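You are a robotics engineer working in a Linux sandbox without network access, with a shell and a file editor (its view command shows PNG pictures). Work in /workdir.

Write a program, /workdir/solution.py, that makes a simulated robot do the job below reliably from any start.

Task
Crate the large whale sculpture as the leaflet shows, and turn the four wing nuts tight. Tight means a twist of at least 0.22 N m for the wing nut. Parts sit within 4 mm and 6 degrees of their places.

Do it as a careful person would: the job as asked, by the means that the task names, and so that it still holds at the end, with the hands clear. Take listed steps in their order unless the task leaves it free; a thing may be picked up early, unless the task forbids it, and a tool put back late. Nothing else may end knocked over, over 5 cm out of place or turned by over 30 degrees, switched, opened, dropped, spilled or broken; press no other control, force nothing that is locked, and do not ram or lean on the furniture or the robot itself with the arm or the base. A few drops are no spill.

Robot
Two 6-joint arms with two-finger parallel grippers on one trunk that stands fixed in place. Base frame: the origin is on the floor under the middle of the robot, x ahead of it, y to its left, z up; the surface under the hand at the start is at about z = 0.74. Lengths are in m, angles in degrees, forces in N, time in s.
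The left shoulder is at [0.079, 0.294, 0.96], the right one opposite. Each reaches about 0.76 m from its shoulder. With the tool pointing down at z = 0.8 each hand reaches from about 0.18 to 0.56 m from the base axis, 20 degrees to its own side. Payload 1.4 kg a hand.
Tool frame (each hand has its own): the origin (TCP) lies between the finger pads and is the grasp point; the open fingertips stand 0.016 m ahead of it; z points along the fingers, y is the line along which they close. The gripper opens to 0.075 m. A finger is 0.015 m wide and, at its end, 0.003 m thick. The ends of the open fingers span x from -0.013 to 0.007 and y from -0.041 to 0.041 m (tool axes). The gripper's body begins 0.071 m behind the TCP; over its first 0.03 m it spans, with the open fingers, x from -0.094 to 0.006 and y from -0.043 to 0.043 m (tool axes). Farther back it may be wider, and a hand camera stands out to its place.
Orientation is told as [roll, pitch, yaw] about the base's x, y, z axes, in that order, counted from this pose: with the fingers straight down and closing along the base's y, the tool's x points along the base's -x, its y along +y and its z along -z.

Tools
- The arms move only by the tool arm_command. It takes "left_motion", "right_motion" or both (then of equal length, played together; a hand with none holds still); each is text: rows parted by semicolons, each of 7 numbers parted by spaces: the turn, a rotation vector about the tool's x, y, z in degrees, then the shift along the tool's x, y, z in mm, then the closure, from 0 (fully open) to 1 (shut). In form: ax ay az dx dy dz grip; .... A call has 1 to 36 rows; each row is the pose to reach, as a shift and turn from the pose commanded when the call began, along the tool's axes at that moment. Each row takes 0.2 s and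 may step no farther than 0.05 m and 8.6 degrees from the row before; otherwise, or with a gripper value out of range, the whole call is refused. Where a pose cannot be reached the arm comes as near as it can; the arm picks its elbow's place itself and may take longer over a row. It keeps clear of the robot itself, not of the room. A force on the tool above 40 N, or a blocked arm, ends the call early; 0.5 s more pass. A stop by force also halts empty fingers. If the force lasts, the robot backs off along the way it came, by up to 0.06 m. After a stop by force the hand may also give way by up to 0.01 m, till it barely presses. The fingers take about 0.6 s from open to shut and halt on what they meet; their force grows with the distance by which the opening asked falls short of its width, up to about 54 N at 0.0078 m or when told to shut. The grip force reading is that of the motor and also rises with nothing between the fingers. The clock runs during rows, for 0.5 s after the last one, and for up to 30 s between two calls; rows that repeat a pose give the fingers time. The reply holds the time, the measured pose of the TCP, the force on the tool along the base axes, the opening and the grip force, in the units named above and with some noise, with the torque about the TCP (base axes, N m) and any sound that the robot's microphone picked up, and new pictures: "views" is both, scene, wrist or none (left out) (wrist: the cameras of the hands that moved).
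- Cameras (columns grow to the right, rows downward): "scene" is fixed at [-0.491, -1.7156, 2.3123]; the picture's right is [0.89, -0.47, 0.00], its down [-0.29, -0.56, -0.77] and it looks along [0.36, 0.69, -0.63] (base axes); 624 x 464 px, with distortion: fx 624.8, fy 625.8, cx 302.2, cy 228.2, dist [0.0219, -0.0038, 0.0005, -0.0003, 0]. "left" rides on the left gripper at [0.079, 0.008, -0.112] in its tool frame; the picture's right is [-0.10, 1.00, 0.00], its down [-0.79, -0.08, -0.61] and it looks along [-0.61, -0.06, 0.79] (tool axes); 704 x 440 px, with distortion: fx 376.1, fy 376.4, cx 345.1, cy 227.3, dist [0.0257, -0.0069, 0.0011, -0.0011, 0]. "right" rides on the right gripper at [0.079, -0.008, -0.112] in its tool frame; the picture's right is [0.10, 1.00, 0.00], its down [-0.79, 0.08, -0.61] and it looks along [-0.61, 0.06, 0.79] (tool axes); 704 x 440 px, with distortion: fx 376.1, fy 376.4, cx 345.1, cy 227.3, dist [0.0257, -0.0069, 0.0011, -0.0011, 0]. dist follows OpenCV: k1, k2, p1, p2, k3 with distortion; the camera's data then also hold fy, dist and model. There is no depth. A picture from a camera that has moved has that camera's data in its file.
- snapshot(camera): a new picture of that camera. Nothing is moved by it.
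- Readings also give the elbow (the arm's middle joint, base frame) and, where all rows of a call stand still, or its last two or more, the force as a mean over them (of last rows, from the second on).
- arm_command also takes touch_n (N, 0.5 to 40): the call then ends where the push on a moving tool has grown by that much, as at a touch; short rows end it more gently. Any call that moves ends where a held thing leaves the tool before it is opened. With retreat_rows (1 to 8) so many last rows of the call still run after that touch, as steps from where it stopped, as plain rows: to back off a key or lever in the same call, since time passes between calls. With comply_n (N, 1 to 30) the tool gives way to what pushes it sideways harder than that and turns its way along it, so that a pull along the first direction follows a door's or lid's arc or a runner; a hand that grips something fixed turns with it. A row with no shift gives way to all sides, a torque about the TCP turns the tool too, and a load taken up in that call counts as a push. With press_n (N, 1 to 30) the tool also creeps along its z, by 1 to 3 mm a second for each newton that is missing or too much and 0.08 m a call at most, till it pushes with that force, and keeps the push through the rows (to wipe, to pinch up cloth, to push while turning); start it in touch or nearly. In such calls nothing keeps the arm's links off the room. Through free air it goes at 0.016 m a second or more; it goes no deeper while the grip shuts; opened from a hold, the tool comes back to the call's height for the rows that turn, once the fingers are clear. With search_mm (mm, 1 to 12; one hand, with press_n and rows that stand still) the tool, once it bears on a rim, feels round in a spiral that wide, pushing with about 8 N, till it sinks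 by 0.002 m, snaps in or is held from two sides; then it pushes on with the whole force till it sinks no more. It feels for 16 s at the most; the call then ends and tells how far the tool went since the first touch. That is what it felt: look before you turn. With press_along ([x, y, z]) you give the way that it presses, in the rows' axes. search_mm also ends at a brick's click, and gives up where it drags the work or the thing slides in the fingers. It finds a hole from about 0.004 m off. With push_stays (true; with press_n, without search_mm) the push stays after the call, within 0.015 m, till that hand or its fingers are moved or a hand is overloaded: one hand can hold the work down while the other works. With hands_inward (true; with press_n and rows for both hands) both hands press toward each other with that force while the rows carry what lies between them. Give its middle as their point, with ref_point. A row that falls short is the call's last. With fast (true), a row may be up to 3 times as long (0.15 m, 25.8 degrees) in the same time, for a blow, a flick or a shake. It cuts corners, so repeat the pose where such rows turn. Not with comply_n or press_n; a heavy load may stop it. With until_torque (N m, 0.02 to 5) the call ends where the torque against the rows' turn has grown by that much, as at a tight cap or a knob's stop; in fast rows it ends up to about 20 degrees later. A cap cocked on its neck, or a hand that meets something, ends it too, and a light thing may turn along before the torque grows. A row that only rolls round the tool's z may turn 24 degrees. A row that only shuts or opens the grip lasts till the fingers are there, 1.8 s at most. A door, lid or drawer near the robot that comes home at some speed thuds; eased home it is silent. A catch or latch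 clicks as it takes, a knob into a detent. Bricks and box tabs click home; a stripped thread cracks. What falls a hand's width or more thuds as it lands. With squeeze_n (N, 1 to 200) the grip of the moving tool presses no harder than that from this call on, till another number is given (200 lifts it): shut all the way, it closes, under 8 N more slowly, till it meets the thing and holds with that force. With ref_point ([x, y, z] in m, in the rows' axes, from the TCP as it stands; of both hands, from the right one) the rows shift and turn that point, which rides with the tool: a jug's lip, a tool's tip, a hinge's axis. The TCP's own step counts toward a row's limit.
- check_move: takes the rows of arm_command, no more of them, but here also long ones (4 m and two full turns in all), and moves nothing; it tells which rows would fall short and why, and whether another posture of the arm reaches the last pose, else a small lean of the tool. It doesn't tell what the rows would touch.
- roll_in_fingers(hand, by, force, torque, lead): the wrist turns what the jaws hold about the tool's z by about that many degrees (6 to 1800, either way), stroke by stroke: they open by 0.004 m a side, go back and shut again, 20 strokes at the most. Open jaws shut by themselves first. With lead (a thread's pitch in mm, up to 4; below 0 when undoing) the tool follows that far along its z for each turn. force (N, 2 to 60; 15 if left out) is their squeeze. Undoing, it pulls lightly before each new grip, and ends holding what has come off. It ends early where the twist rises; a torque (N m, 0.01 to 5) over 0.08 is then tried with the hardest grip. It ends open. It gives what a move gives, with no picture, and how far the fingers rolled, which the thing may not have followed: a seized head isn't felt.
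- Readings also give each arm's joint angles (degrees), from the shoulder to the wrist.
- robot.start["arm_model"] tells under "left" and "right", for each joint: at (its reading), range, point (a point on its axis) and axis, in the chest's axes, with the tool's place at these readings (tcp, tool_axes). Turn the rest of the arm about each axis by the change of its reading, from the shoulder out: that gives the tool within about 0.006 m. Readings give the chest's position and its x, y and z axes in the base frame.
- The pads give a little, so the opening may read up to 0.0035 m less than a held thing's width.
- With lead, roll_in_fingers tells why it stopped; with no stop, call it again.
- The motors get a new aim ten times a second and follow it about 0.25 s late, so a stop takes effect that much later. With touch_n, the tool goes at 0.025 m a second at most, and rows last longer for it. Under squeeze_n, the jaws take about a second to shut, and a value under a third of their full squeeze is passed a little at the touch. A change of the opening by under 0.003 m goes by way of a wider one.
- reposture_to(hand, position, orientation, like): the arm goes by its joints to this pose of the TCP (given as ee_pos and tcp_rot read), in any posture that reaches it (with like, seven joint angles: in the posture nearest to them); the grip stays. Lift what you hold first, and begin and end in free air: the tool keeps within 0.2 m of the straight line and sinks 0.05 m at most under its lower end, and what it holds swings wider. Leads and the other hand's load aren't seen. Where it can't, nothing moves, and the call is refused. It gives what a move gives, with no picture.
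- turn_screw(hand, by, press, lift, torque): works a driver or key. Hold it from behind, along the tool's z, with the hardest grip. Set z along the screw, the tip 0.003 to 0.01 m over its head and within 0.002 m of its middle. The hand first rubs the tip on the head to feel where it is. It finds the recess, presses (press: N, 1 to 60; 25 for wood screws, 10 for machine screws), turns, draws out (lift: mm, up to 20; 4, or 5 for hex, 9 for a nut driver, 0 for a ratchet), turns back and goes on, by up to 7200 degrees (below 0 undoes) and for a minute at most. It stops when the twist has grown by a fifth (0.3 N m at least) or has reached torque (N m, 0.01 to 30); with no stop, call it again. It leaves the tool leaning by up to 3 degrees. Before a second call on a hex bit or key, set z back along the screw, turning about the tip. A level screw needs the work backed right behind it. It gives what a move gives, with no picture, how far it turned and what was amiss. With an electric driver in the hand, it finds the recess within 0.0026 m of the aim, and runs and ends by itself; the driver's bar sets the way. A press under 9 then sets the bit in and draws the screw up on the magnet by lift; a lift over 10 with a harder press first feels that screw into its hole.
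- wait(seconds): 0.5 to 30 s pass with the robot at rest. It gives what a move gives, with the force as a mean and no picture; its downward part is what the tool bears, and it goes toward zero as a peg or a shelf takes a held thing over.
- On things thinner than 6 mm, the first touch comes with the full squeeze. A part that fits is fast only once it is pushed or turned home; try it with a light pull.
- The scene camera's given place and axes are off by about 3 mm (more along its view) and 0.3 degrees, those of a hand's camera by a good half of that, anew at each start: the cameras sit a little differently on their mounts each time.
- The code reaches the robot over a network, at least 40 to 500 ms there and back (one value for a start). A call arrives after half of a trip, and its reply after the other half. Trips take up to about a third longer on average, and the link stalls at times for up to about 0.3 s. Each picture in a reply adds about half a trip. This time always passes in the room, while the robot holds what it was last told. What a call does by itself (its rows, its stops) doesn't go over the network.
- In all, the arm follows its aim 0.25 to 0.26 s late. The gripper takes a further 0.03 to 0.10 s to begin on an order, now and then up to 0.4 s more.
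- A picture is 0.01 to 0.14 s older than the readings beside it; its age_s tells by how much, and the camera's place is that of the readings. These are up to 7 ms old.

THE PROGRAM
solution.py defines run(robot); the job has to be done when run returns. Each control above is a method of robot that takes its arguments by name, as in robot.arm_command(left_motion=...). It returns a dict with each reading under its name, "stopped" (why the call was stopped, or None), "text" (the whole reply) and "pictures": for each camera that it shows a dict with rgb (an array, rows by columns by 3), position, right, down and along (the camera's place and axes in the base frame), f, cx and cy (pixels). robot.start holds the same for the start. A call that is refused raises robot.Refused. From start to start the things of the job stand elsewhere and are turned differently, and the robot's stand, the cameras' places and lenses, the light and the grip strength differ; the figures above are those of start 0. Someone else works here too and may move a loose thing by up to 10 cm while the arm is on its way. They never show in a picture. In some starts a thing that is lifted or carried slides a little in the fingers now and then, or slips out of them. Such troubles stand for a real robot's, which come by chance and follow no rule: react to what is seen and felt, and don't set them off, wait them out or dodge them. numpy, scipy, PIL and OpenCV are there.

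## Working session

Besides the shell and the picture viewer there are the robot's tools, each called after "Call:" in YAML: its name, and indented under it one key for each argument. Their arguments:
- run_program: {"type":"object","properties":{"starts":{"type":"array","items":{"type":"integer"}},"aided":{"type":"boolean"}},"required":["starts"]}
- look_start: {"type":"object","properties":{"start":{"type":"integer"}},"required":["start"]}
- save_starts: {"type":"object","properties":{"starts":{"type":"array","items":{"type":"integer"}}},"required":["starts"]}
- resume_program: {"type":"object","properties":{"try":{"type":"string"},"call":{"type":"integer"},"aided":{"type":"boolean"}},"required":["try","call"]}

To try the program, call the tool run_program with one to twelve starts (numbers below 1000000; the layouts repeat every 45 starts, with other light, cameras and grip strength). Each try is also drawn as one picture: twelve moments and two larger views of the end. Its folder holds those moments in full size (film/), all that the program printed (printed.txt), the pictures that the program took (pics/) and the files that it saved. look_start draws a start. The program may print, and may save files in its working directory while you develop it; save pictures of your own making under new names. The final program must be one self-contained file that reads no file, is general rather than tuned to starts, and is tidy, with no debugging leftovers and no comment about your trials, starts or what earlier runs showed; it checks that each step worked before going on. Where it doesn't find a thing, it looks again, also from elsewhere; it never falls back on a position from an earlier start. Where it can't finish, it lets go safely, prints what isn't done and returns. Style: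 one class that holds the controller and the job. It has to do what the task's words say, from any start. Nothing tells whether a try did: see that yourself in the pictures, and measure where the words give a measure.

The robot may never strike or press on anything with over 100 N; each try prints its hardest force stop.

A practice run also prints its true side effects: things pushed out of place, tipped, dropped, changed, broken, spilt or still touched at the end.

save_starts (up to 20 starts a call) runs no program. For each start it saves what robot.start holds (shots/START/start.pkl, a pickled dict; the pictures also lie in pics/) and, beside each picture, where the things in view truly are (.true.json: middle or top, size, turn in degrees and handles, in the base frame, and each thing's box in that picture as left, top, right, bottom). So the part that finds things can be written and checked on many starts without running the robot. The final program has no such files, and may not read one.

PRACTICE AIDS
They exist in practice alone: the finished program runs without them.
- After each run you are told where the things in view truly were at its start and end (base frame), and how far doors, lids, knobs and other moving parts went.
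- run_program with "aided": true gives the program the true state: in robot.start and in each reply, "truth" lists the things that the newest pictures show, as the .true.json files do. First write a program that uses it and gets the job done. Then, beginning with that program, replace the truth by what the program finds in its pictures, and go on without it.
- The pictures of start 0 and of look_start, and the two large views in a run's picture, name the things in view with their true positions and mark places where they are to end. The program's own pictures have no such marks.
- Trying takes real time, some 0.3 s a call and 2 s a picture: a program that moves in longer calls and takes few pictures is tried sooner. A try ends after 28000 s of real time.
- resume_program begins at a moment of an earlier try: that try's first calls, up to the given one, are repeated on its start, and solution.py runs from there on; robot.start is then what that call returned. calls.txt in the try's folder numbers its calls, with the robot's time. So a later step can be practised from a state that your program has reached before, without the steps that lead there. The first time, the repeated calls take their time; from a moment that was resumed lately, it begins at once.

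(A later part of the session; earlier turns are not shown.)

```bash
cd /workdir && cat src/e_view.py src/f_arm.py
```

```text
# ---------------------------------------------------------------- pictures and the fitting of shapes to them

def make_view(picture):
    """A picture with its lens; T is to hold the camera's pose and free is 0 where the robot is in the way."""
    rgb = np.ascontiguousarray(picture["rgb"])
    free = np.zeros(rgb.shape[:2], np.uint8)
    free[3:-3, 3:-3] = 1
    return Record(f=np.array([picture["f"], picture.get("fy", picture["f"])]), c=np.array([picture["cx"], picture["cy"]]),
                  dist=np.array(picture.get("dist", np.zeros(5)), float), free=free, slopes={}, T=np.eye(4),
                  smooth=cv2.GaussianBlur(rgb.astype(np.float32), (0, 0), 0.7))


def pixels(view, points):
    """Pixels of points given in the camera's frame."""
    z = np.maximum(points[..., 2], 1e-3)
    x, y = np.clip(points[..., 0] / z, -1.6, 1.6), np.clip(points[..., 1] / z, -1.6, 1.6)
    k1, k2, p1, p2, k3 = view.dist
    r2 = x * x + y * y
    k = 1 + r2 * (k1 + r2 * (k2 + r2 * k3))
    return np.stack([x * k + 2 * p1 * x * y + p2 * (r2 + 2 * x * x),
                     y * k + p1 * (r2 + 2 * y * y) + 2 * p2 * x * y], -1) * view.f + view.c


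def project(view, points):
    return pixels(view, apply(inv(view.T), points))


def cells(view, uv):
    """Row and column of the nearest pixel, which is on the border for all that lies outside."""
    h, w = view.free.shape
    return np.clip(uv[..., 1] + 0.5, 0, h - 1).astype(int), np.clip(uv[..., 0] + 0.5, 0, w - 1).astype(int)


def sample(image, uv):
    """The image's values between its pixels; uv has two leading axes."""
    return cv2.remap(image, uv.astype(np.float32), None, cv2.INTER_LINEAR)


def silhouette(view, bodies, grow=0):
    """The mask of the convex hulls of some sets of points."""
    mask = np.zeros_like(view.free)
    for corners in bodies:
        corners = apply(inv(view.T), corners)
        if (corners[:, 2] > 0.015).all():
            cv2.fillConvexPoly(mask, cv2.convexHull(pixels(view, corners).round().astype(np.int32)), 1)
    return cv2.dilate(mask, cv2.getStructuringElement(cv2.MORPH_ELLIPSE, (2 * grow + 1, 2 * grow + 1)))


def visible_edges(view, shape, T, others=()):
    """The points and tangents, in the shape's frame, of the edges that neither it nor others [(shape, pose)] hide."""
    points, tangents, keep = outline(shape, apply(inv(T), view.T[:3, 3]))
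    keep = keep & (view.free[cells(view, project(view, apply(T, points)))] > 0)
    points, tangents = points[keep], tangents[keep]
    for other, P in [(shape, T), *others]:
        keep = ~hidden(other, apply(inv(P), view.T[:3, 3]), apply(inv(P) @ T, points))
        points, tangents = points[keep], tangents[keep]
    return points, tangents


def trace(view, points, tangents, T):
    """Pixels and unit normals in the picture of edge points in the frame T, and how long 1 mm of edge looks."""
    C = inv(view.T) @ T
    uv = pixels(view, apply(C, points))
    along = pixels(view, apply(C, points + tangents * MM)) - uv
    return uv, unit(along[..., ::-1] * (1, -1)), norm(along)


def slope_map(view, blur):
    """Edge strength from 0 to 255 for eight directions, each widened by blur pixels."""
    if blur not in view.slopes:
        image = np.sqrt(view.smooth + 4)
        gx, gy = (cv2.Sobel(image, -1, *d, scale=1 / 8) for d in ((1, 0), (0, 1)))
        xx, xy, yy = (cv2.transform(a * b, np.ones((1, 3))) for a, b in ((gx, gx), (gx, gy), (gy, gy)))
        size = np.sqrt((xx - yy) ** 2 + 4 * xy ** 2) + 1e-9
        strength = 255 * size / (size + 0.04) * view.free
        kernel = cv2.getStructuringElement(cv2.MORPH_ELLIPSE, (2 * blur - 1, 2 * blur - 1))
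        maps = []
        for a in np.arange(8) * np.pi / 4:
            match = np.maximum(((xx - yy) * float(np.cos(a)) + 2 * xy * float(np.sin(a))) / size, 0) ** 2
            match = cv2.dilate((match * match * strength).astype(np.uint8), kernel)
            maps.append(cv2.GaussianBlur(match, (0, 0), 0.3 + 0.6 * blur))
        view.slopes[blur] = np.stack(maps)
    return view.slopes[blur]


def edge_support(view, shape, tries, blur, mask=None, most=120):
    """For each pose in tries, the summed strength of the shape's edges and their number, as parts of all its edges."""
    every = max(1, (len(shape.edges) + len(shape.tubes)) // most)
    mask, strength, number = view.free if mask is None else mask, [], []
    for T in np.array_split(tries, 1 + len(tries) // 1000):
        points, tangents, facing = outline(shape, apply(inv(T), view.T[:3, 3]), every)
        uv, normals, _ = trace(view, points, tangents, T)
        direction = np.round(np.arctan2(normals[..., 1], normals[..., 0]) * 8 / np.pi).astype(int) % 8
        row, column = cells(view, uv)
        seen = facing & (mask[row, column] > 0)
        total = np.maximum(facing.sum(1), 1)
        strength.append((slope_map(view, blur)[direction, row, column] * seen).sum(1) / 255 / total)
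        number.append(seen.sum(1) / total)
    return np.concatenate(strength), np.concatenate(number)


def climb(score, T, cov, blurs, count=250):
    """Random search round T, from coarse to fine, for the pose with the best score(tries, blur)."""
    rng, best = np.random.default_rng(0), 0.0
    for blur in blurs:
        steps = rng.standard_normal((count, 6)) @ np.linalg.cholesky(cov + 1e-14 * np.eye(6)).T
        steps[0] = 0
        scores = score(nudge(T, steps), blur)
        elite = steps[np.argsort(-scores)[:count // 12]]
        T, best, cov = nudge(T, elite[0]), scores.max(), 0.6 * np.cov(elite.T) + 0.12 * cov
    return T, best


def nearest_edges(view, uv, normals, reach):
    """For each pixel, the offset along its normal of the most fitting edge, and that edge's weight."""
    steps = np.arange(-reach - 1.5, reach + 1.6, 0.5)
    line = uv[:, None] + normals[:, None] * steps[:, None]
    side = normals[:, None, ::-1] * (1, -1)
    profile = sum(sample(view.smooth, line + k * side) for k in (-1.2, 0, 1.2)) / 3
    slope = norm(profile[:, 2:] - profile[:, :-2])
    strength = slope[:, 1:-1] * 10 / np.sqrt(profile[:, 2:-2].mean(2) + 10)
    peak = (slope[:, 1:-1] >= slope[:, :-2]) & (slope[:, 1:-1] > slope[:, 2:])
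    weight = peak * view.free[cells(view, line[:, 2:-2])] * strength ** 2 / (strength ** 2 + 36)
    best, k = (weight * np.exp(-(steps[2:-2] / reach) ** 2)).argmax(1), np.arange(len(uv))
    a, b, c = slope[k, best], slope[k, best + 1], slope[k, best + 2]
    return steps[best + 2] + 0.25 * (a - c) / np.minimum(a - 2 * b + c, -1e-6) * peak[k, best], weight[k, best]


def pixel_jacobian(view, points, normals, T):
    """How far the pixels of points in the frame T move along their normals as T is nudged."""
    C = inv(view.T) @ T
    X = apply(C, points)
    g = np.c_[normals * view.f, -(normals * view.f * X[:, :2]).sum(1) / X[:, 2]] / X[:, 2:] @ C[:3, :3]
    return np.c_[g, np.cross(points, g)]


def fit_shape(views, shape, T, cov, others=(), reaches=(5, 3, 2, 2), start=None):
    """Fits the shape's pose to pictures; cov is how far T may be off. share is the part of the edges that was found."""
    prior, now = np.linalg.inv(cov), T if start is None else start
    for reach in reaches:
        matches = []
        for view in views:
            points, tangents = visible_edges(view, shape, now, others)
            if len(points) >= 6:
                uv, normals, length = trace(view, points, tangents, now)
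                gap, weight = nearest_edges(view, uv, normals, reach)
                size = np.minimum(length * shape.pitch / 4, 1)
                matches.append((view, points, normals, uv + normals * gap[:, None], weight, size))
        if not matches:
            return Record(T=T, info=np.zeros((6, 6)), share=0.0, seen=0.0)
        weight, size = (np.concatenate([m[k] for m in matches]) for k in (4, 5))
        for _ in range(4):
            miss = np.concatenate([((found - project(v, apply(now, p))) * n).sum(1) for v, p, n, found, *_ in matches])
            J = np.vstack([pixel_jacobian(v, p, n, now) for v, p, n, *_ in matches])
            w = size * weight / (1 + (miss / (0.3 * reach)) ** 2) ** 2
            info = J.T @ (J * w[:, None])
            now = nudge(now, np.linalg.solve(info + prior, J.T @ (w * miss) - prior @ offset(T, now)))
    good = (np.abs(miss) < 1.2) * np.minimum(weight * 2, 1)
    return Record(T=now, info=info, share=(good * size).sum() / size.sum(), seen=size.sum())


def tints(view):
    """Red and blue against green, as logarithms, and the brightness."""
    image = np.log(cv2.GaussianBlur(view.smooth, (0, 0), 1.0) + 6)
    return image[..., 0] - image[..., 1], image[..., 2] - image[..., 1], image[..., 1]


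# ---------------------------------------------------------------- the arms

LIMITS = np.radians([[-142, 167], [-82, 112], [32, 169], [-82, 82], [8, 172], [-115, 115]]).T   # where it follows truly
FRICTION = np.radians([0.24, 0.55, 0.30, 0.22, 0.25, 0.25])      # how far a moving joint trails its aim
STIFFNESS = np.array([80.0, 80.0, 80.0, 12.0, 10.0, 10.0])       # N m a radian
# An arm's errors, as (expected, standard deviation): each joint's offset, a share that changes from posture to posture,
# its play, its give per N m and its play under weight; then the nudge of the arm's root and that of its tool.
ERRORS = [(np.zeros(6), np.radians([1.0, 1.0, 1.0, 3.0, 3.0, 3.0])),
          (np.zeros(6), np.radians([0.08, 0.08, 0.08, 0.12, 0.12, 0.12])),
          (np.radians([0.11, 0.05, 0.03, 0.03, 0.03, 0.03]), np.radians(np.full(6, 0.04))),
          (np.radians([0.0, 0.04, 0.04, 0.4, 0.3, 0.3]), np.radians([0.001, 0.03, 0.05, 0.15, 0.2, 0.2])),
          (np.radians([0.0, 0.0, 0.0, 0.1, 0.14, 0.05]), np.radians([0.001, 0.001, 0.001, 0.1, 0.06, 0.06])),
          (np.zeros(6), np.r_[np.array([10, 10, 5]) * MM, np.radians([0.3, 0.3, 0.3])]),
          (np.zeros(6), np.r_[np.full(3, 2.5 * MM), np.radians([0.25, 0.25, 0.25])])]
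ARM_STATES = 6 * len(ERRORS)
LOCAL, ROOT, TOOL = slice(6, 12), slice(30, 36), slice(36, 42)


def about(axis, angle):
    T = np.zeros(np.shape(angle) + (4, 4))
    i, j = (axis + 1) % 3, (axis + 2) % 3
    T[..., axis, axis] = T[..., 3, 3] = 1
    T[..., i, i] = T[..., j, j] = np.cos(angle)
    T[..., j, i] = np.sin(angle)
    T[..., i, j] = -T[..., j, i]
    return T


def shoulder(side):
    return np.array([0.06, -0.3 * side, 0.96])


def chain(side, q):
    """The frames after each joint and the tool's, in the robot's frame; side is 1 on the right and -1 on the left."""
    steps = ((shoulder(side), 2, side), ((0.02, 0, 0), 1, 1), ((0, 0, 0.264), 1, 1), ((-0.06, 0, 0.245), 1, 1),
             ((0, 0, 0.074), 0, side), ((0, 0, 0), 1, 1))
    frames = [np.eye(4)]
    for k, (step, axis, sign) in enumerate(steps):
        joint = about(axis, sign * q[..., k])
        joint[..., :3, 3] = step
        frames.append(frames[-1] @ joint)
    return frames[1:] + [frames[-1] @ pose((0.044, 0.1663 * side, 0), np.array([[1, 0, 0], [0, 0, side], [0, -side, 0]]))]


def joint_axes(side, frames):
    """Each joint's point and direction."""
    axes = [sign * F[..., :3, axis] for F, axis, sign in zip(frames, (2, 1, 1, 1, 0, 1), (side, 1, 1, 1, side, 1))]
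    return np.stack([F[..., :3, 3] for F in frames[:6]], -2), np.stack(axes, -2)


def jacobian(side, frames):
    """How the joints nudge the tool, in its own axes."""
    points, axes = joint_axes(side, frames)
    R, p = frames[6][:3, :3], frames[6][:3, 3]
    return np.vstack([(np.cross(axes, p - points) @ R).T, (axes @ R).T])


def joints_for(side, T):
    """The joint angles that put the tool at T; the elbow is straight where T is out of reach."""
    w = apply(T, (-0.044, 0, -0.1663)) - shoulder(side)
    q1 = np.arctan2(w[..., 1], w[..., 0])
    z = (about(2, -q1) @ T)[..., :3, 2]
    q5 = np.arccos(np.clip(side * z[..., 1], -1, 1))
    pitch = wrap(np.arctan2(z[..., 0], z[..., 2]) - np.pi / 2) + np.pi / 2
    out, up = np.hypot(w[..., 0], w[..., 1]) - 0.02 - 0.074 * np.sin(pitch), w[..., 2] - 0.074 * np.cos(pitch)
    upper, fore = 0.264, np.hypot(0.06, 0.245)
    bend = np.arccos(np.clip((out ** 2 + up ** 2 - upper ** 2 - fore ** 2) / (2 * upper * fore), -1, 1))
    q2 = np.arctan2(out, up) - np.arctan2(fore * np.sin(bend), upper + fore * np.cos(bend))
    q3 = bend + np.arctan2(0.06, 0.245)
    x = (about(0, -side * q5) @ about(1, -pitch) @ about(2, -q1) @ T)[..., :3, 0]
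    return np.stack([side * q1, q2, q3, pitch - q2 - q3, q5, np.arctan2(-x[..., 2], x[..., 0])], -1)


def within_range(side, q):
    """The posture within the joints' range that puts the tool nearest to where q puts it."""
    goal, weights = chain(side, q)[6], np.repeat([1 / MM, 1 / DEG], 3)
    held = np.zeros(6, bool)
    for _ in range(5):
        clipped = np.clip(q, *LIMITS)
        held, q = held | (clipped != q), clipped
        if not held.any():
            break
        frames = chain(side, q)
        A = (jacobian(side, frames) * weights[:, None])[:, ~held]
        q[~held] += np.linalg.solve(A.T @ A + 100 * np.eye(A.shape[1]), A.T @ (offset(frames[6], goal) * weights))
    return q


def weight_torques(side, frames, load=0.0):
    """The torque on each joint from the arm's own weight and from a load in newtons."""
    points, axes = joint_axes(side, frames)
    links = (points[..., 1:4, :] + points[..., 2:5, :]) / 2
    places = [*np.moveaxis(links, -2, 0), points[..., 4, :], apply(frames[6], (-0.035, 0, -0.1)), frames[6][..., :3, 3]]
    torques = 0
    for place, newtons, last in zip(places, (12.8, 8.8, 4.4, 3.4, 7.8, load), (1, 2, 3, 4, 5, 5)):
        arm = place[..., None, :] - points
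        torques = torques + newtons * (arm[..., 0] * axes[..., 1] - arm[..., 1] * axes[..., 0]) * (np.arange(6) <= last)
    return torques


def strain(q, margin=2):
    """How awkward a posture is: infinite beyond the joints' range, and growing toward its ends."""
    room = np.minimum(q - LIMITS[0], LIMITS[1] - q) / DEG
    cost = (np.maximum(1 - room / (10, 10, 18, 7, 30, 10), 0) ** 2).sum(-1)
    return np.where(room.min(-1) > margin, cost, np.inf)


def finger_bodies(width):
    """The corners of the convex pieces of the fingers and of the gripper's body, in the tool's frame."""
    pieces = ([(6.5, 16, 0, 3), (-5, 16, 0, 3), (-29, -10, 0.5, 7), (7, -10, 0.5, 7)],
              [(7, -10, 0.5, 7), (-29, -10, 0.5, 7), (-55, -36, 1.5, 17), (-55, -61, 2, 25), (8.5, -61, 2, 25), (8, -51, 2, 25)],
              [(-55, -36, 1.5, 17), (-96, -51, 2, 25), (-96, -61, 2, 25), (-55, -61, 2, 25)])
    bodies = [np.array([(x, s * (width / MM / 2 + y), z) for x, z, *faces in piece for y in faces]) * MM
              for piece in pieces for s in (1, -1)]
    return bodies + [np.array([(x, y, z) for x in (7, -97) for y in (-half, half) for z in levels]) * MM
                     for half, levels in ((43, (-71, -86)), (37, (-61, -71)))]


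def fingertip_shape():
    """The outline of the open fingers' ends as the hand's camera sees it."""
    pieces = block(rectangle(100, 90, -45), -86, -80)
    for s in (1, -1):
        line = np.array([(7, 44.6, -10), (6.5, 40.3, 16.5), (6.5, 37.5, 16), (-4.5, 37.5, 16), (-27, 37.5, -10)]) * (1, s, 1)
        pieces += [piece for a, b in zip(line, line[1:]) for piece in edge(a, b, EX, -EZ)]
    return make_shape(pieces, 1.5)


def tool_turn(heading, tilt, yaw=0.0):
    """The tool's axes when it leans by tilt toward the heading and is rolled by yaw; all in degrees."""
    return turn(EZ * heading * DEG) @ turn(EY * -tilt * DEG) @ turn(EZ * yaw * DEG) * (-1, 1, -1)


def lookouts(side):
    """Postures well above the bench from which to search it."""
    poses = [pose(shoulder(side) + (radius, 0, height), tool_turn(0, tilt, yaw)) for radius in (0.26, 0.34, 0.42, 0.5)
             for height in (0.0, 0.07, 0.14) for tilt in (-12, 4, 20, 35) for yaw in (-70, -35, 0, 35, 70)]
    postures = joints_for(side, np.array(poses))
    postures = postures[strain(postures) < 0.3]
    return np.concatenate([postures + np.eye(6)[0] * heading * DEG for heading in range(-60, 70, 14)])


def hand_balls(side):
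    """Balls that cover the hand: middle, radius and the finger (1, -1, or 0 for none) that each moves with."""
    balls = []
    for z, edge_x, thick in ((14.4, -6.5, 3.2), (9, -11.5, 4), (2, -18, 5), (-7, -26, 6.5), (-19, -38, 11), (-33, -52, 17),
                             (-48, -80, 24)):
        r = thick / 2
        for x in np.linspace(7 - r, edge_x + r, int((7 - edge_x - thick) / max(4.5, 1.4 * r)) + 2):
            balls += [(x, s * r, z, r, s) for s in (1, -1)]
    balls += [(x, y, -73, 15, 0) for x in (-4, -30, -57, -84) for y in (-32, -11, 11, 32)]
    balls += [(-46, 0, z, 34, 0) for z in (-110, -145, -180)] + [(x, -4 * side, -119, 8, 0) for x in (0, 20, 40, 58)]
    return np.array(balls + [(83, -8 * side, -118, 17, 0)]) * (MM, MM, MM, MM, 1)


def spread_hand(balls, width):
    """Middles and radii of the hand's balls at an opening."""
    return balls[:, :3] + np.multiply.outer(width, balls[:, 4:] * EY / 2), balls[:, 3]


def arm_balls(side, frames):
    """Middles and radii of balls that cover the wrist and the forearm."""
    elbow, wrist = frames[2][..., :3, 3], frames[3][..., :3, 3]
    middles = [apply(frames[4], (-0.07, 0.0, 0.0)), frames[4][..., :3, 3]]
    middles += [wrist + (elbow - wrist) * k / 4 for k in range(5)]
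    return np.stack(middles, -2), np.array([48, 38, 42, 38, 38, 38, 48]) * MM
```

```bash
cd /workdir && sed -n 1,350p src/g_job.py
```

```text
# ---------------------------------------------------------------- the controller and the job

BENCH = np.array([[-260, -600], [268, 580]]) * MM       # where the loose parts may lie
OPEN = 0.075
STANDOFF = 0.035                                        # how far back along the fingers a grasp begins
PLAY = 0.011                                            # how much wider than a part the fingers come to it
PARKED = np.radians([-8, -22, 106, 78, 90, 0])
AROUND_NUT = 0.052                                      # the opening at which the fingers pass round a nut's wings
TIGHT = 0.4                                             # N m beyond a nut's running twist; the job asks for 0.22


class Crater:
    def __init__(self, robot):
        self.robot, self.kit, self.room, self.stand = robot, make_kit(), room_shape(), stand_shape()
        self.steps = make_steps(self.kit)
        self.arms = [Record(name=name, side=side, at=k * ARM_STATES, balls=hand_balls(side), q=None, play=np.zeros(6),
                            sag=np.zeros(6), grip=0.0, held=None, mat=None, lookouts=lookouts(side))
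                     for k, (name, side) in enumerate((("left", -1), ("right", 1)))]
        self.left, self.right = self.arms
        self.x = np.tile(np.concatenate([mean for mean, _ in ERRORS]), 2)
        self.P = np.diag(np.tile(np.concatenate([sd for _, sd in ERRORS]), 2) ** 2)
        for axis, (where, doubt) in enumerate(((0.46, 0.07), (-0.07, 0.08), (0.74 - TABLE * MM, 0.004))):
            both = [arm.at + ROOT.start + axis for arm in self.arms]
            self.x[both] = -where
            self.P[np.ix_(both, both)] += doubt ** 2
        self.things = []
        self.base = self.add_thing(self.kit.base, pose(), np.zeros((6, 6)))
        self.read(robot.start)
        for arm in self.arms:
            arm.aim = chain(arm.side, arm.q)[6]
            self.find_mount(arm, robot.start["pictures"][arm.name])

    # ------------------------------------------------------------ readings and the filter

    def call(self, control, **arguments):
        reply = getattr(self.robot, control)(**arguments)
        self.read(reply)
        return reply

    def read(self, reply):
        """Takes in the readings; the joint angles are rounded, so the tool's pose is used to refine them."""
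        for arm in self.arms:
            q = np.radians(np.delete(reply[arm.name + "_joint angles"], 2))
            R = Rotation.from_euler("xyz", reply[arm.name + "_tcp_rot"], degrees=True).as_matrix() * (-1, 1, -1)
            frames = chain(arm.side, q)
            weights = np.repeat([1 / (0.05 * MM), 1 / (0.03 * DEG)], 3)
            A = np.vstack([jacobian(arm.side, frames) * weights[:, None], np.eye(6) * weights[3]])
            miss = offset(frames[6], pose(reply[arm.name + "_ee_pos"], R)) * weights
            q = q + np.linalg.lstsq(A, np.r_[miss, np.zeros(6)], rcond=None)[0]
            if arm.q is not None:
                self.note_motion(arm, q - arm.q)
            arm.q, arm.width = q, reply[arm.name + "_gripper_width"]
            arm.force = np.array(reply.get(arm.name + "_mean force", reply[arm.name + "_wrist_force"]))
            arm.torque = np.array(reply[arm.name + "_torque"])

    def note_motion(self, arm, step):
        """The joints' play is taken up against the motion, and what held only for the last posture fades."""
        step = np.where(np.abs(step) > 0.06 * DEG, step, 0)
        arm.play = np.clip(arm.play - step / (0.3 * DEG), -1, 1)
        keep, local = np.exp(-norm(step) / (40 * DEG)), np.arange(LOCAL.start, LOCAL.stop) + arm.at
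        self.x[local] *= keep
        self.P[local] *= keep
        self.P[:, local] *= keep
        self.P[local, local] += (1 - keep ** 2) * ERRORS[1][1] ** 2

    def add_thing(self, part, T, cov):
        thing = Record(part=part, at=len(self.P), arm=None, seat=None, lost=False)
        self.P = np.pad(self.P, (0, 6))
        self.things.append(thing)
        self.reset(thing, T, cov)
        return thing

    def reset(self, thing, T, cov, arm=None):
        """Forgets what was known of the thing's pose; T is in the tool's frame if an arm holds it."""
        own = slice(thing.at, thing.at + 6)
        self.P[own], self.P[:, own] = 0, 0
        self.P[own, own] = cov
        thing.T, thing.arm = T, arm

    def joint_errors(self, arm, q):
        """How far the joints are from their readings, and what each of the filter's terms adds to that."""
        torque = weight_torques(arm.side, chain(arm.side, q), arm.held.part.weight if arm.held else 0.0)
        terms = np.stack(np.broadcast_arrays(1.0, 1.0, arm.play, torque, np.tanh(torque / 0.05)), -2)
        return (terms * self.x[arm.at:arm.at + ROOT.start].reshape(5, 6)).sum(-2), terms

    def root(self, arm):
        errors = self.x[arm.at:][ROOT]
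        return shifted(swung(pose(), errors[3:], shoulder(arm.side)), errors[:3])

    def frames(self, arm, q=None):
        """The true frames of the arm's joints and of its tool at the readings q."""
        q = arm.q if q is None else q
        root = self.root(arm)
        frames = [root @ F for F in chain(arm.side, q + self.joint_errors(arm, q)[0])]
        return frames[:6] + [nudge(frames[6], self.x[arm.at:][TOOL])]

    def tool(self, arm, q=None):
        return self.frames(arm, q)[6]

    def readings_for(self, arm, T):
        """The readings at which the tool is truly at T; not finite where it cannot get there."""
        q = joints_for(arm.side, inv(self.root(arm)) @ T @ inv(nudge(pose(), self.x[arm.at:][TOOL])))
        return q - self.joint_errors(arm, q)[0]

    def tool_jacobian(self, arm):
        """How the filter's state nudges the tool, in its own axes."""
        frames, H = self.frames(arm), np.zeros((6, len(self.P)))
        own = H[:, arm.at:arm.at + ARM_STATES]
        own[:, :ROOT.start] = np.tile(jacobian(arm.side, frames), 5) * self.joint_errors(arm, arm.q)[1].ravel()
        own[:, ROOT] = adjoint(inv(frames[6]) @ pose(frames[0][:3, 3]))
        own[:, TOOL] = np.eye(6)
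        return H

    def where(self, thing):
        return self.tool(thing.arm) @ thing.T if thing.arm else thing.T

    def sight_jacobian(self, arm, thing):
        """How the filter's state nudges the thing as the arm's camera sees it, in the thing's axes."""
        H = np.zeros((6, len(self.P)))
        H[:, thing.at:thing.at + 6] = np.eye(6)
        if thing.arm is not arm:
            H -= adjoint(inv(self.where(thing)) @ self.tool(arm)) @ self.tool_jacobian(arm)
            if thing.arm:
                H += adjoint(inv(thing.T)) @ self.tool_jacobian(thing.arm)
        return H

    def update(self, H, S, step, info):
        """The Kalman update for a sighting whose nudge had the covariance S and came out as step."""
        gain = np.linalg.solve(S, H @ self.P).T
        change = gain @ step
        self.P = self.P - gain @ (S - np.linalg.inv(np.linalg.inv(S) + info)) @ gain.T
        self.P = (self.P + self.P.T) / 2
        self.x = self.x + change[:len(self.x)]
        for thing in self.things:
            thing.T = nudge(thing.T, change[thing.at:thing.at + 6])

    # ------------------------------------------------------------ seeing

    def find_mount(self, arm, picture):
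        """Finds where the camera sits on the hand from the open fingers in its picture."""
        u, _, v = np.linalg.svd(np.c_[picture["right"], picture["down"], picture["along"]])
        view, shape, doubt = make_view(picture), fingertip_shape(), spread(2.2, 0.01)
        view.T = inv(arm.aim) @ pose(picture["position"], u @ v)
        start = climb(lambda tries, blur: self.support([view], shape, tries, blur), pose(), doubt, (6, 4, 2, 1))[0]
        fit = fit_shape([view], shape, pose(), doubt, (), (4, 3, 2), start)
        arm.mount = view.T = inv(fit.T) @ view.T if fit.share > 0.7 else view.T
        arm.lens = Record(f=view.f, c=view.c, dist=view.dist, free=view.free & 1 - silhouette(view, finger_bodies(0), 12))

    def picture(self, arm):
        """A new view from the arm's camera, with the robot's own parts masked."""
        for _ in range(4):
            before = np.array([a.q for a in self.arms])
            reply = self.call("arm_command", views="wrist", **{arm.name + "_motion": f"0 0 0 0 0 0 {arm.grip:.3f}"})
            if np.abs([a.q for a in self.arms] - before).max() < 0.2 * DEG:
                break
        view = make_view(reply["pictures"][arm.name])
        view.arm = arm
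        view.T = self.tool(arm) @ arm.mount
        bodies = [apply(self.tool(arm), corners) for corners in finger_bodies(arm.width)]
        view.free &= 1 - silhouette(view, bodies, 5)
        other = self.other(arm)
        middles, radii = self.balls(other, other.q, other.width)
        view.free &= 1 - silhouette(view, middles[:, None] + radii[:, None, None] * CUBE * 0.85, 6)
        return view

    def other(self, arm):
        return self.right if arm is self.left else self.left

    def scenery(self, *but):
        return [(t.part.shape, self.where(t)) for t in self.things if not any(t is b for b in but)]

    def track(self, view, thing, least=0.6, start=None):
        """Fits a thing to the newest view; if enough of its edges are there, the filter learns from it."""
        arm, shape = view.arm, thing.part.shape
        view.T = self.tool(arm) @ arm.mount
        T, others, H = self.where(thing), self.scenery(thing), self.sight_jacobian(arm, thing)
        S = H @ self.P @ H.T + spread(0.08, 0.03)
        points, tangents = visible_edges(view, shape, T, others)
        if len(points) < 12:
            return Record(found=False, share=0.0, seen=0.0)
        J = pixel_jacobian(view, points, trace(view, points, tangents, T)[1], T)
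        doubt = np.sqrt(((J @ S) * J).sum(1).mean())
        fits = [fit_shape([view], shape, T, S, others, (5, 3, 2, 2) if doubt > 1 else (3, 2, 2), start)]
        if start is None and fits[0].share < 0.92:
            cov = 4 * S + spread(0.3, 0.03)
            sizes, ways = np.linalg.eigh(np.linalg.cholesky(cov).T @ J.T @ J @ np.linalg.cholesky(cov) / len(J))
            ways = (np.linalg.cholesky(cov) @ ways / np.sqrt(np.maximum(sizes, 1))).T[-3:]
            starts = [nudge(T, way * pixels_off) for way in ways for pixels_off in (3, -3)]
            mask = view.free & 1 - self.cover(view, thing)
            blurs = [blur for blur in (8, 4, 2) if blur < 3 * max(doubt, 0.7)] + [1]
            starts.append(climb(lambda tries, blur: self.support([view], shape, tries, blur, [mask]), T, cov, blurs)[0])
            fits += [fit_shape([view], shape, T, cov, others, (3, 2, 2), start) for start in starts]
        for fit in fits:
            fit.step = offset(T, fit.T)
            fit.surprise = fit.step @ np.linalg.solve(S, fit.step)
        fit = max(fits, key=lambda f: f.share - 0.001 * f.surprise)
        fit.found = fit.share > least + 0.002 * fit.surprise and fit.seen > 10
        if fit.found:
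            if fit.surprise > 25:
                self.doubt(arm, thing, fit.surprise / 12)
                return self.track(view, thing, least, fit.T)
            info = fit.info * min(1.0, (100 / fit.seen) ** 0.5) * fit.share ** 6
            self.update(H, S, fit.step, info @ np.linalg.inv(np.eye(6) + spread(0.05, 0.02) @ info))
        return fit

    def doubt(self, arm, thing, factor):
        """Widens the filter's doubt about an arm and a thing after a sighting that it did not expect."""
        scale = np.ones(len(self.P))
        scale[arm.at:arm.at + ARM_STATES] = scale[thing.at:thing.at + 6] = factor ** 0.5
        self.P = self.P * np.outer(scale, scale)

    def cover(self, view, thing):
        """The mask of the things that are nearer to the camera than this one, or stand on it."""
        eye = view.T[:3, 3]
        far = np.inf if thing is self.base else norm(apply(self.where(thing), thing.part.shape.middle) - eye)
        bodies = [apply(T, corners) for shape, T in self.scenery(thing, self.base) for corners in shape.corners]
        return silhouette(view, [body for body in bodies if norm(body.mean(0) - eye) < far])

    @staticmethod
    def support(views, shape, tries, blur, masks=None):
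        """How well the views bear out the shape's edges at each of the poses in tries."""
        found = [edge_support(v, shape, tries, blur, masks and masks[k]) for k, v in enumerate(views)]
        strength, number = np.sum(found, 0)
        return strength / (number + 0.25)

    def colours(self, view):
        """Masks of the bench's green mat and of the parts' colours, judged against the mat's own tint."""
        if not hasattr(view, "masks"):
            red, blue, light = tints(view)
            green = (red < -0.04) & (blue < 0.06) & (light > 3.6) & (view.free > 0)
            if green.sum() > 20000 or view.arm.mat is None:
                view.arm.mat = [np.median(image[green]) for image in (red, blue, light)]
            red, blue, light = red - view.arm.mat[0], blue - view.arm.mat[1], light - view.arm.mat[2]
            masks = dict(mat=(red < 0.09) & (blue < 0.1) & (light > -1.0) & (light < 0.5),
                         wood=(red > 0.14) & (blue < 0.1) & (red < 0.95), red=red > 0.62,
                         grey=(red > 0.08) & (red < 0.5) & (blue > -0.08 + 0.2 * red))
            view.masks = {name: mask.astype(np.uint8) & view.free for name, mask in masks.items()}
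            view.masks["mat"] = cv2.erode(view.masks["mat"], np.ones((5, 5), np.uint8))
        return view.masks

    def detect(self, views, part, rests, area, count=1, but=(), level=TABLE * MM):
        """Searches the views for parts of one kind that rest in the area and are not yet known; the best come first."""
        shape, others = part.shape, self.scenery(*but)
        pitch = float(np.clip(norm(shape.half) / 12, 3.5 * MM, 7 * MM))
        bodies = [apply(P, corners) for s, P in others for corners in s.corners if level < 0 or s is not self.kit.base.shape]
        blank = [view.free & 1 - silhouette(view, bodies, 1) for view in views]
        tries = []
        for rest in rests:
            reach = norm(apply(rest, np.vstack(shape.corners))[:, :2]).max()
            period = part.period if rest is part.rests[0] else 2 * np.pi
            yaws = np.arange(0, period, np.clip(1.5 * pitch / reach, 3 * DEG, 15 * DEG))
            tries.append(self.plausible(views, blank, part, grid(area, pitch, level), about(2, yaws) @ rest))
        tries = np.concatenate(tries)
        scores = np.zeros((len(views), len(tries)))
        for k, (view, mask) in enumerate(zip(views, blank)):
            own = self.colour_votes([view], [mask], part, apply(tries, shape.core[:10]))[0] > 0.45
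            if own.any():
                strength, number = edge_support(view, shape, tries[own], 3, mask, 60)
                scores[k, own] = (strength - 0.3 * number) / (number + 0.3)
        total, found = (np.maximum(scores, 0) ** 2).sum(0), []
        for _ in range(4 * count + 6 if len(tries) else 0):
            best = total.argmax()
            if total[best] < 0.01 or sum(fit.share > 0.85 for fit in found) >= count:
                break
            T, k = tries[best], scores[:, best].argmax()
            total[norm(offset(T, tries) / np.repeat([2.5 * pitch, 0.5], 3)) < 1] = 0
            fit = self.rate(views, blank, part, self.refine(views[k], part, T, pitch, others, blank[k]), others)
            rivals = [f for f in found if distance(shape, apply(inv(f.T) @ fit.T, shape.core)).min() < 1 * MM]
            if fit.share > 0.78 and fit.merit > max([8] + [f.merit for f in rivals]):
                found = [f for f in found if not any(f is rival for rival in rivals)] + [fit]
                if fit.share > 0.85:
                    total[distance(shape, apply(inv(fit.T) @ tries, shape.core[:8])).min(1) < 4 * MM] = 0
        return sorted(found, key=lambda f: -f.merit)[:count]

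    def colour_votes(self, views, blank, part, points):
        """For sets of points within a part: the best share of its colour in any view, and the worst share of mat."""
        votes = []
        for view, mask in zip(views, blank):
            at = cells(view, project(view, points))
            masks = self.colours(view)
            votes.append([(masks[part.colour][at] & mask[at]).mean(-1), masks["mat"][at].mean(-1)])
        return np.max(votes, 0)

    def plausible(self, views, blank, part, places, turns):
        """The poses, of all turns at all places, at which the pictures show the part's colour."""
        core = apply(turns, part.shape.core)
        central = core[0, np.argmin(norm(core[0, :, :2]))] * EZ
        ring = central + np.c_[circle(0.25 * part.shape.half[:2].min(), n=5), np.zeros(5)]
        coloured, mat = self.colour_votes(views, blank, part, places[:, None] + ring)
        places = places[(coloured > 0.1) & (mat < 0.7)]
        tries = []
        for T, points in zip(turns, core):
            left = places
            for count, least, most in ((5, 0.3, 0.5), (16, 0.5, 0.26)):
                coloured, mat = self.colour_votes(views, blank, part, left[:, None] + points[:count])
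                left = left[(coloured > least) & (mat < most)]
            tries.append(shifted(T, left))
        return np.concatenate(tries)

    def refine(self, view, part, T, pitch, others, mask):
        """Fits a rough find to a view."""
        shape = part.shape
        swing = min(pitch / norm(shape.half[:2]) / DEG, 12)
        cov = spread(np.array([pitch / MM, pitch / MM, 1.0]), np.array([0.3, 0.3, swing]), T[:3, :3].T)
        start = climb(lambda tries, blur: self.support([view], shape, tries, blur, [mask]), T, cov, (2, 1), 120)[0]
        return fit_shape([view], shape, T, 2 * cov, others, (3, 2, 2), start).T

    def rate(self, views, blank, part, T, others):
        """Weighs what all views say for the pose T and for those that look nearly like it, and gives the best."""
        shape, cov, fits = part.shape, spread(2.2, 0.7), []
        for view, mask in zip(views, blank):
            if len(visible_edges(view, shape, T, others)[0]) > 25:
                start = climb(lambda tries, blur: self.support([view], shape, tries, blur, [mask]), T, cov, (3, 1), 100)[0]
                near = max((fit_shape([view], shape, T, cov, others, (3, 2), s) for s in (start, T)), key=lambda f: f.share)
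                fits.append([fit_shape([view], shape, near.T @ guise, cov, others, (2,)) for guise in part.guises])
        if not fits:
            return Record(T=T, merit=0.0, share=0.0, lead=0.0)
        seen, share = np.moveaxis([[(f.seen, f.share) for f in row] for row in fits], -1, 0)
        merits = (seen * (share - 0.6)).sum(0)
        k = merits.argmax()
        weights = seen[:, k] * share[:, k] ** 6 + 1e-9
        T = T @ part.guises[k]
        T = nudge(T, weights @ offset(T, np.array([row[k].T for row in fits])) / weights.sum())
        return Record(T=T, merit=merits[k], share=seen[:, k] @ share[:, k] / (seen[:, k].sum() + 1),
                      lead=merits[k] - np.delete(merits, k).max(initial=0))

    @staticmethod
    def resting(T, shift_mm, turn_deg):
        """The covariance of a thing that rests on something level."""
        return spread(np.array([shift_mm, shift_mm, 0.4]), np.array([0.25, 0.25, turn_deg]), T[:3, :3].T)

    def find_base(self, view):
        """Searches one view for the base while the arm's errors are still unknown."""
        shape, H = self.kit.base.shape, self.sight_jacobian(view.arm, self.base)
        S = H @ self.P @ H.T + spread(1, 0.1)
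        tries = nudge(pose(), np.random.default_rng(0).standard_normal((30000, 6)) @ np.linalg.cholesky(S).T * 1.1)
        coloured, mat = self.colour_votes([view], [view.free], self.kit.base, apply(tries, PLATE_POINTS))
        tries = tries[(coloured > 0.35) & (mat < 0.15)]
        if not len(tries):
            return False
        scores = self.support([view], shape, tries, 8)
        near = np.linalg.inv(np.linalg.inv(S) + np.linalg.inv(spread(np.array([8, 8, 15]), np.array([3, 3, 3]))))
        fits = []
        for _ in range(10):
            T = tries[scores.argmax()]
            scores[norm(tries[:, :2, 3] - T[:2, 3]) < 12 * MM] = 0
            start = climb(lambda tries, blur: self.support([view], shape, tries, blur), T, near, (6, 4, 3, 2))[0]
            fits.append(fit_shape([view], shape, pose(), S, (), (6, 4, 3, 2, 2), start))
```

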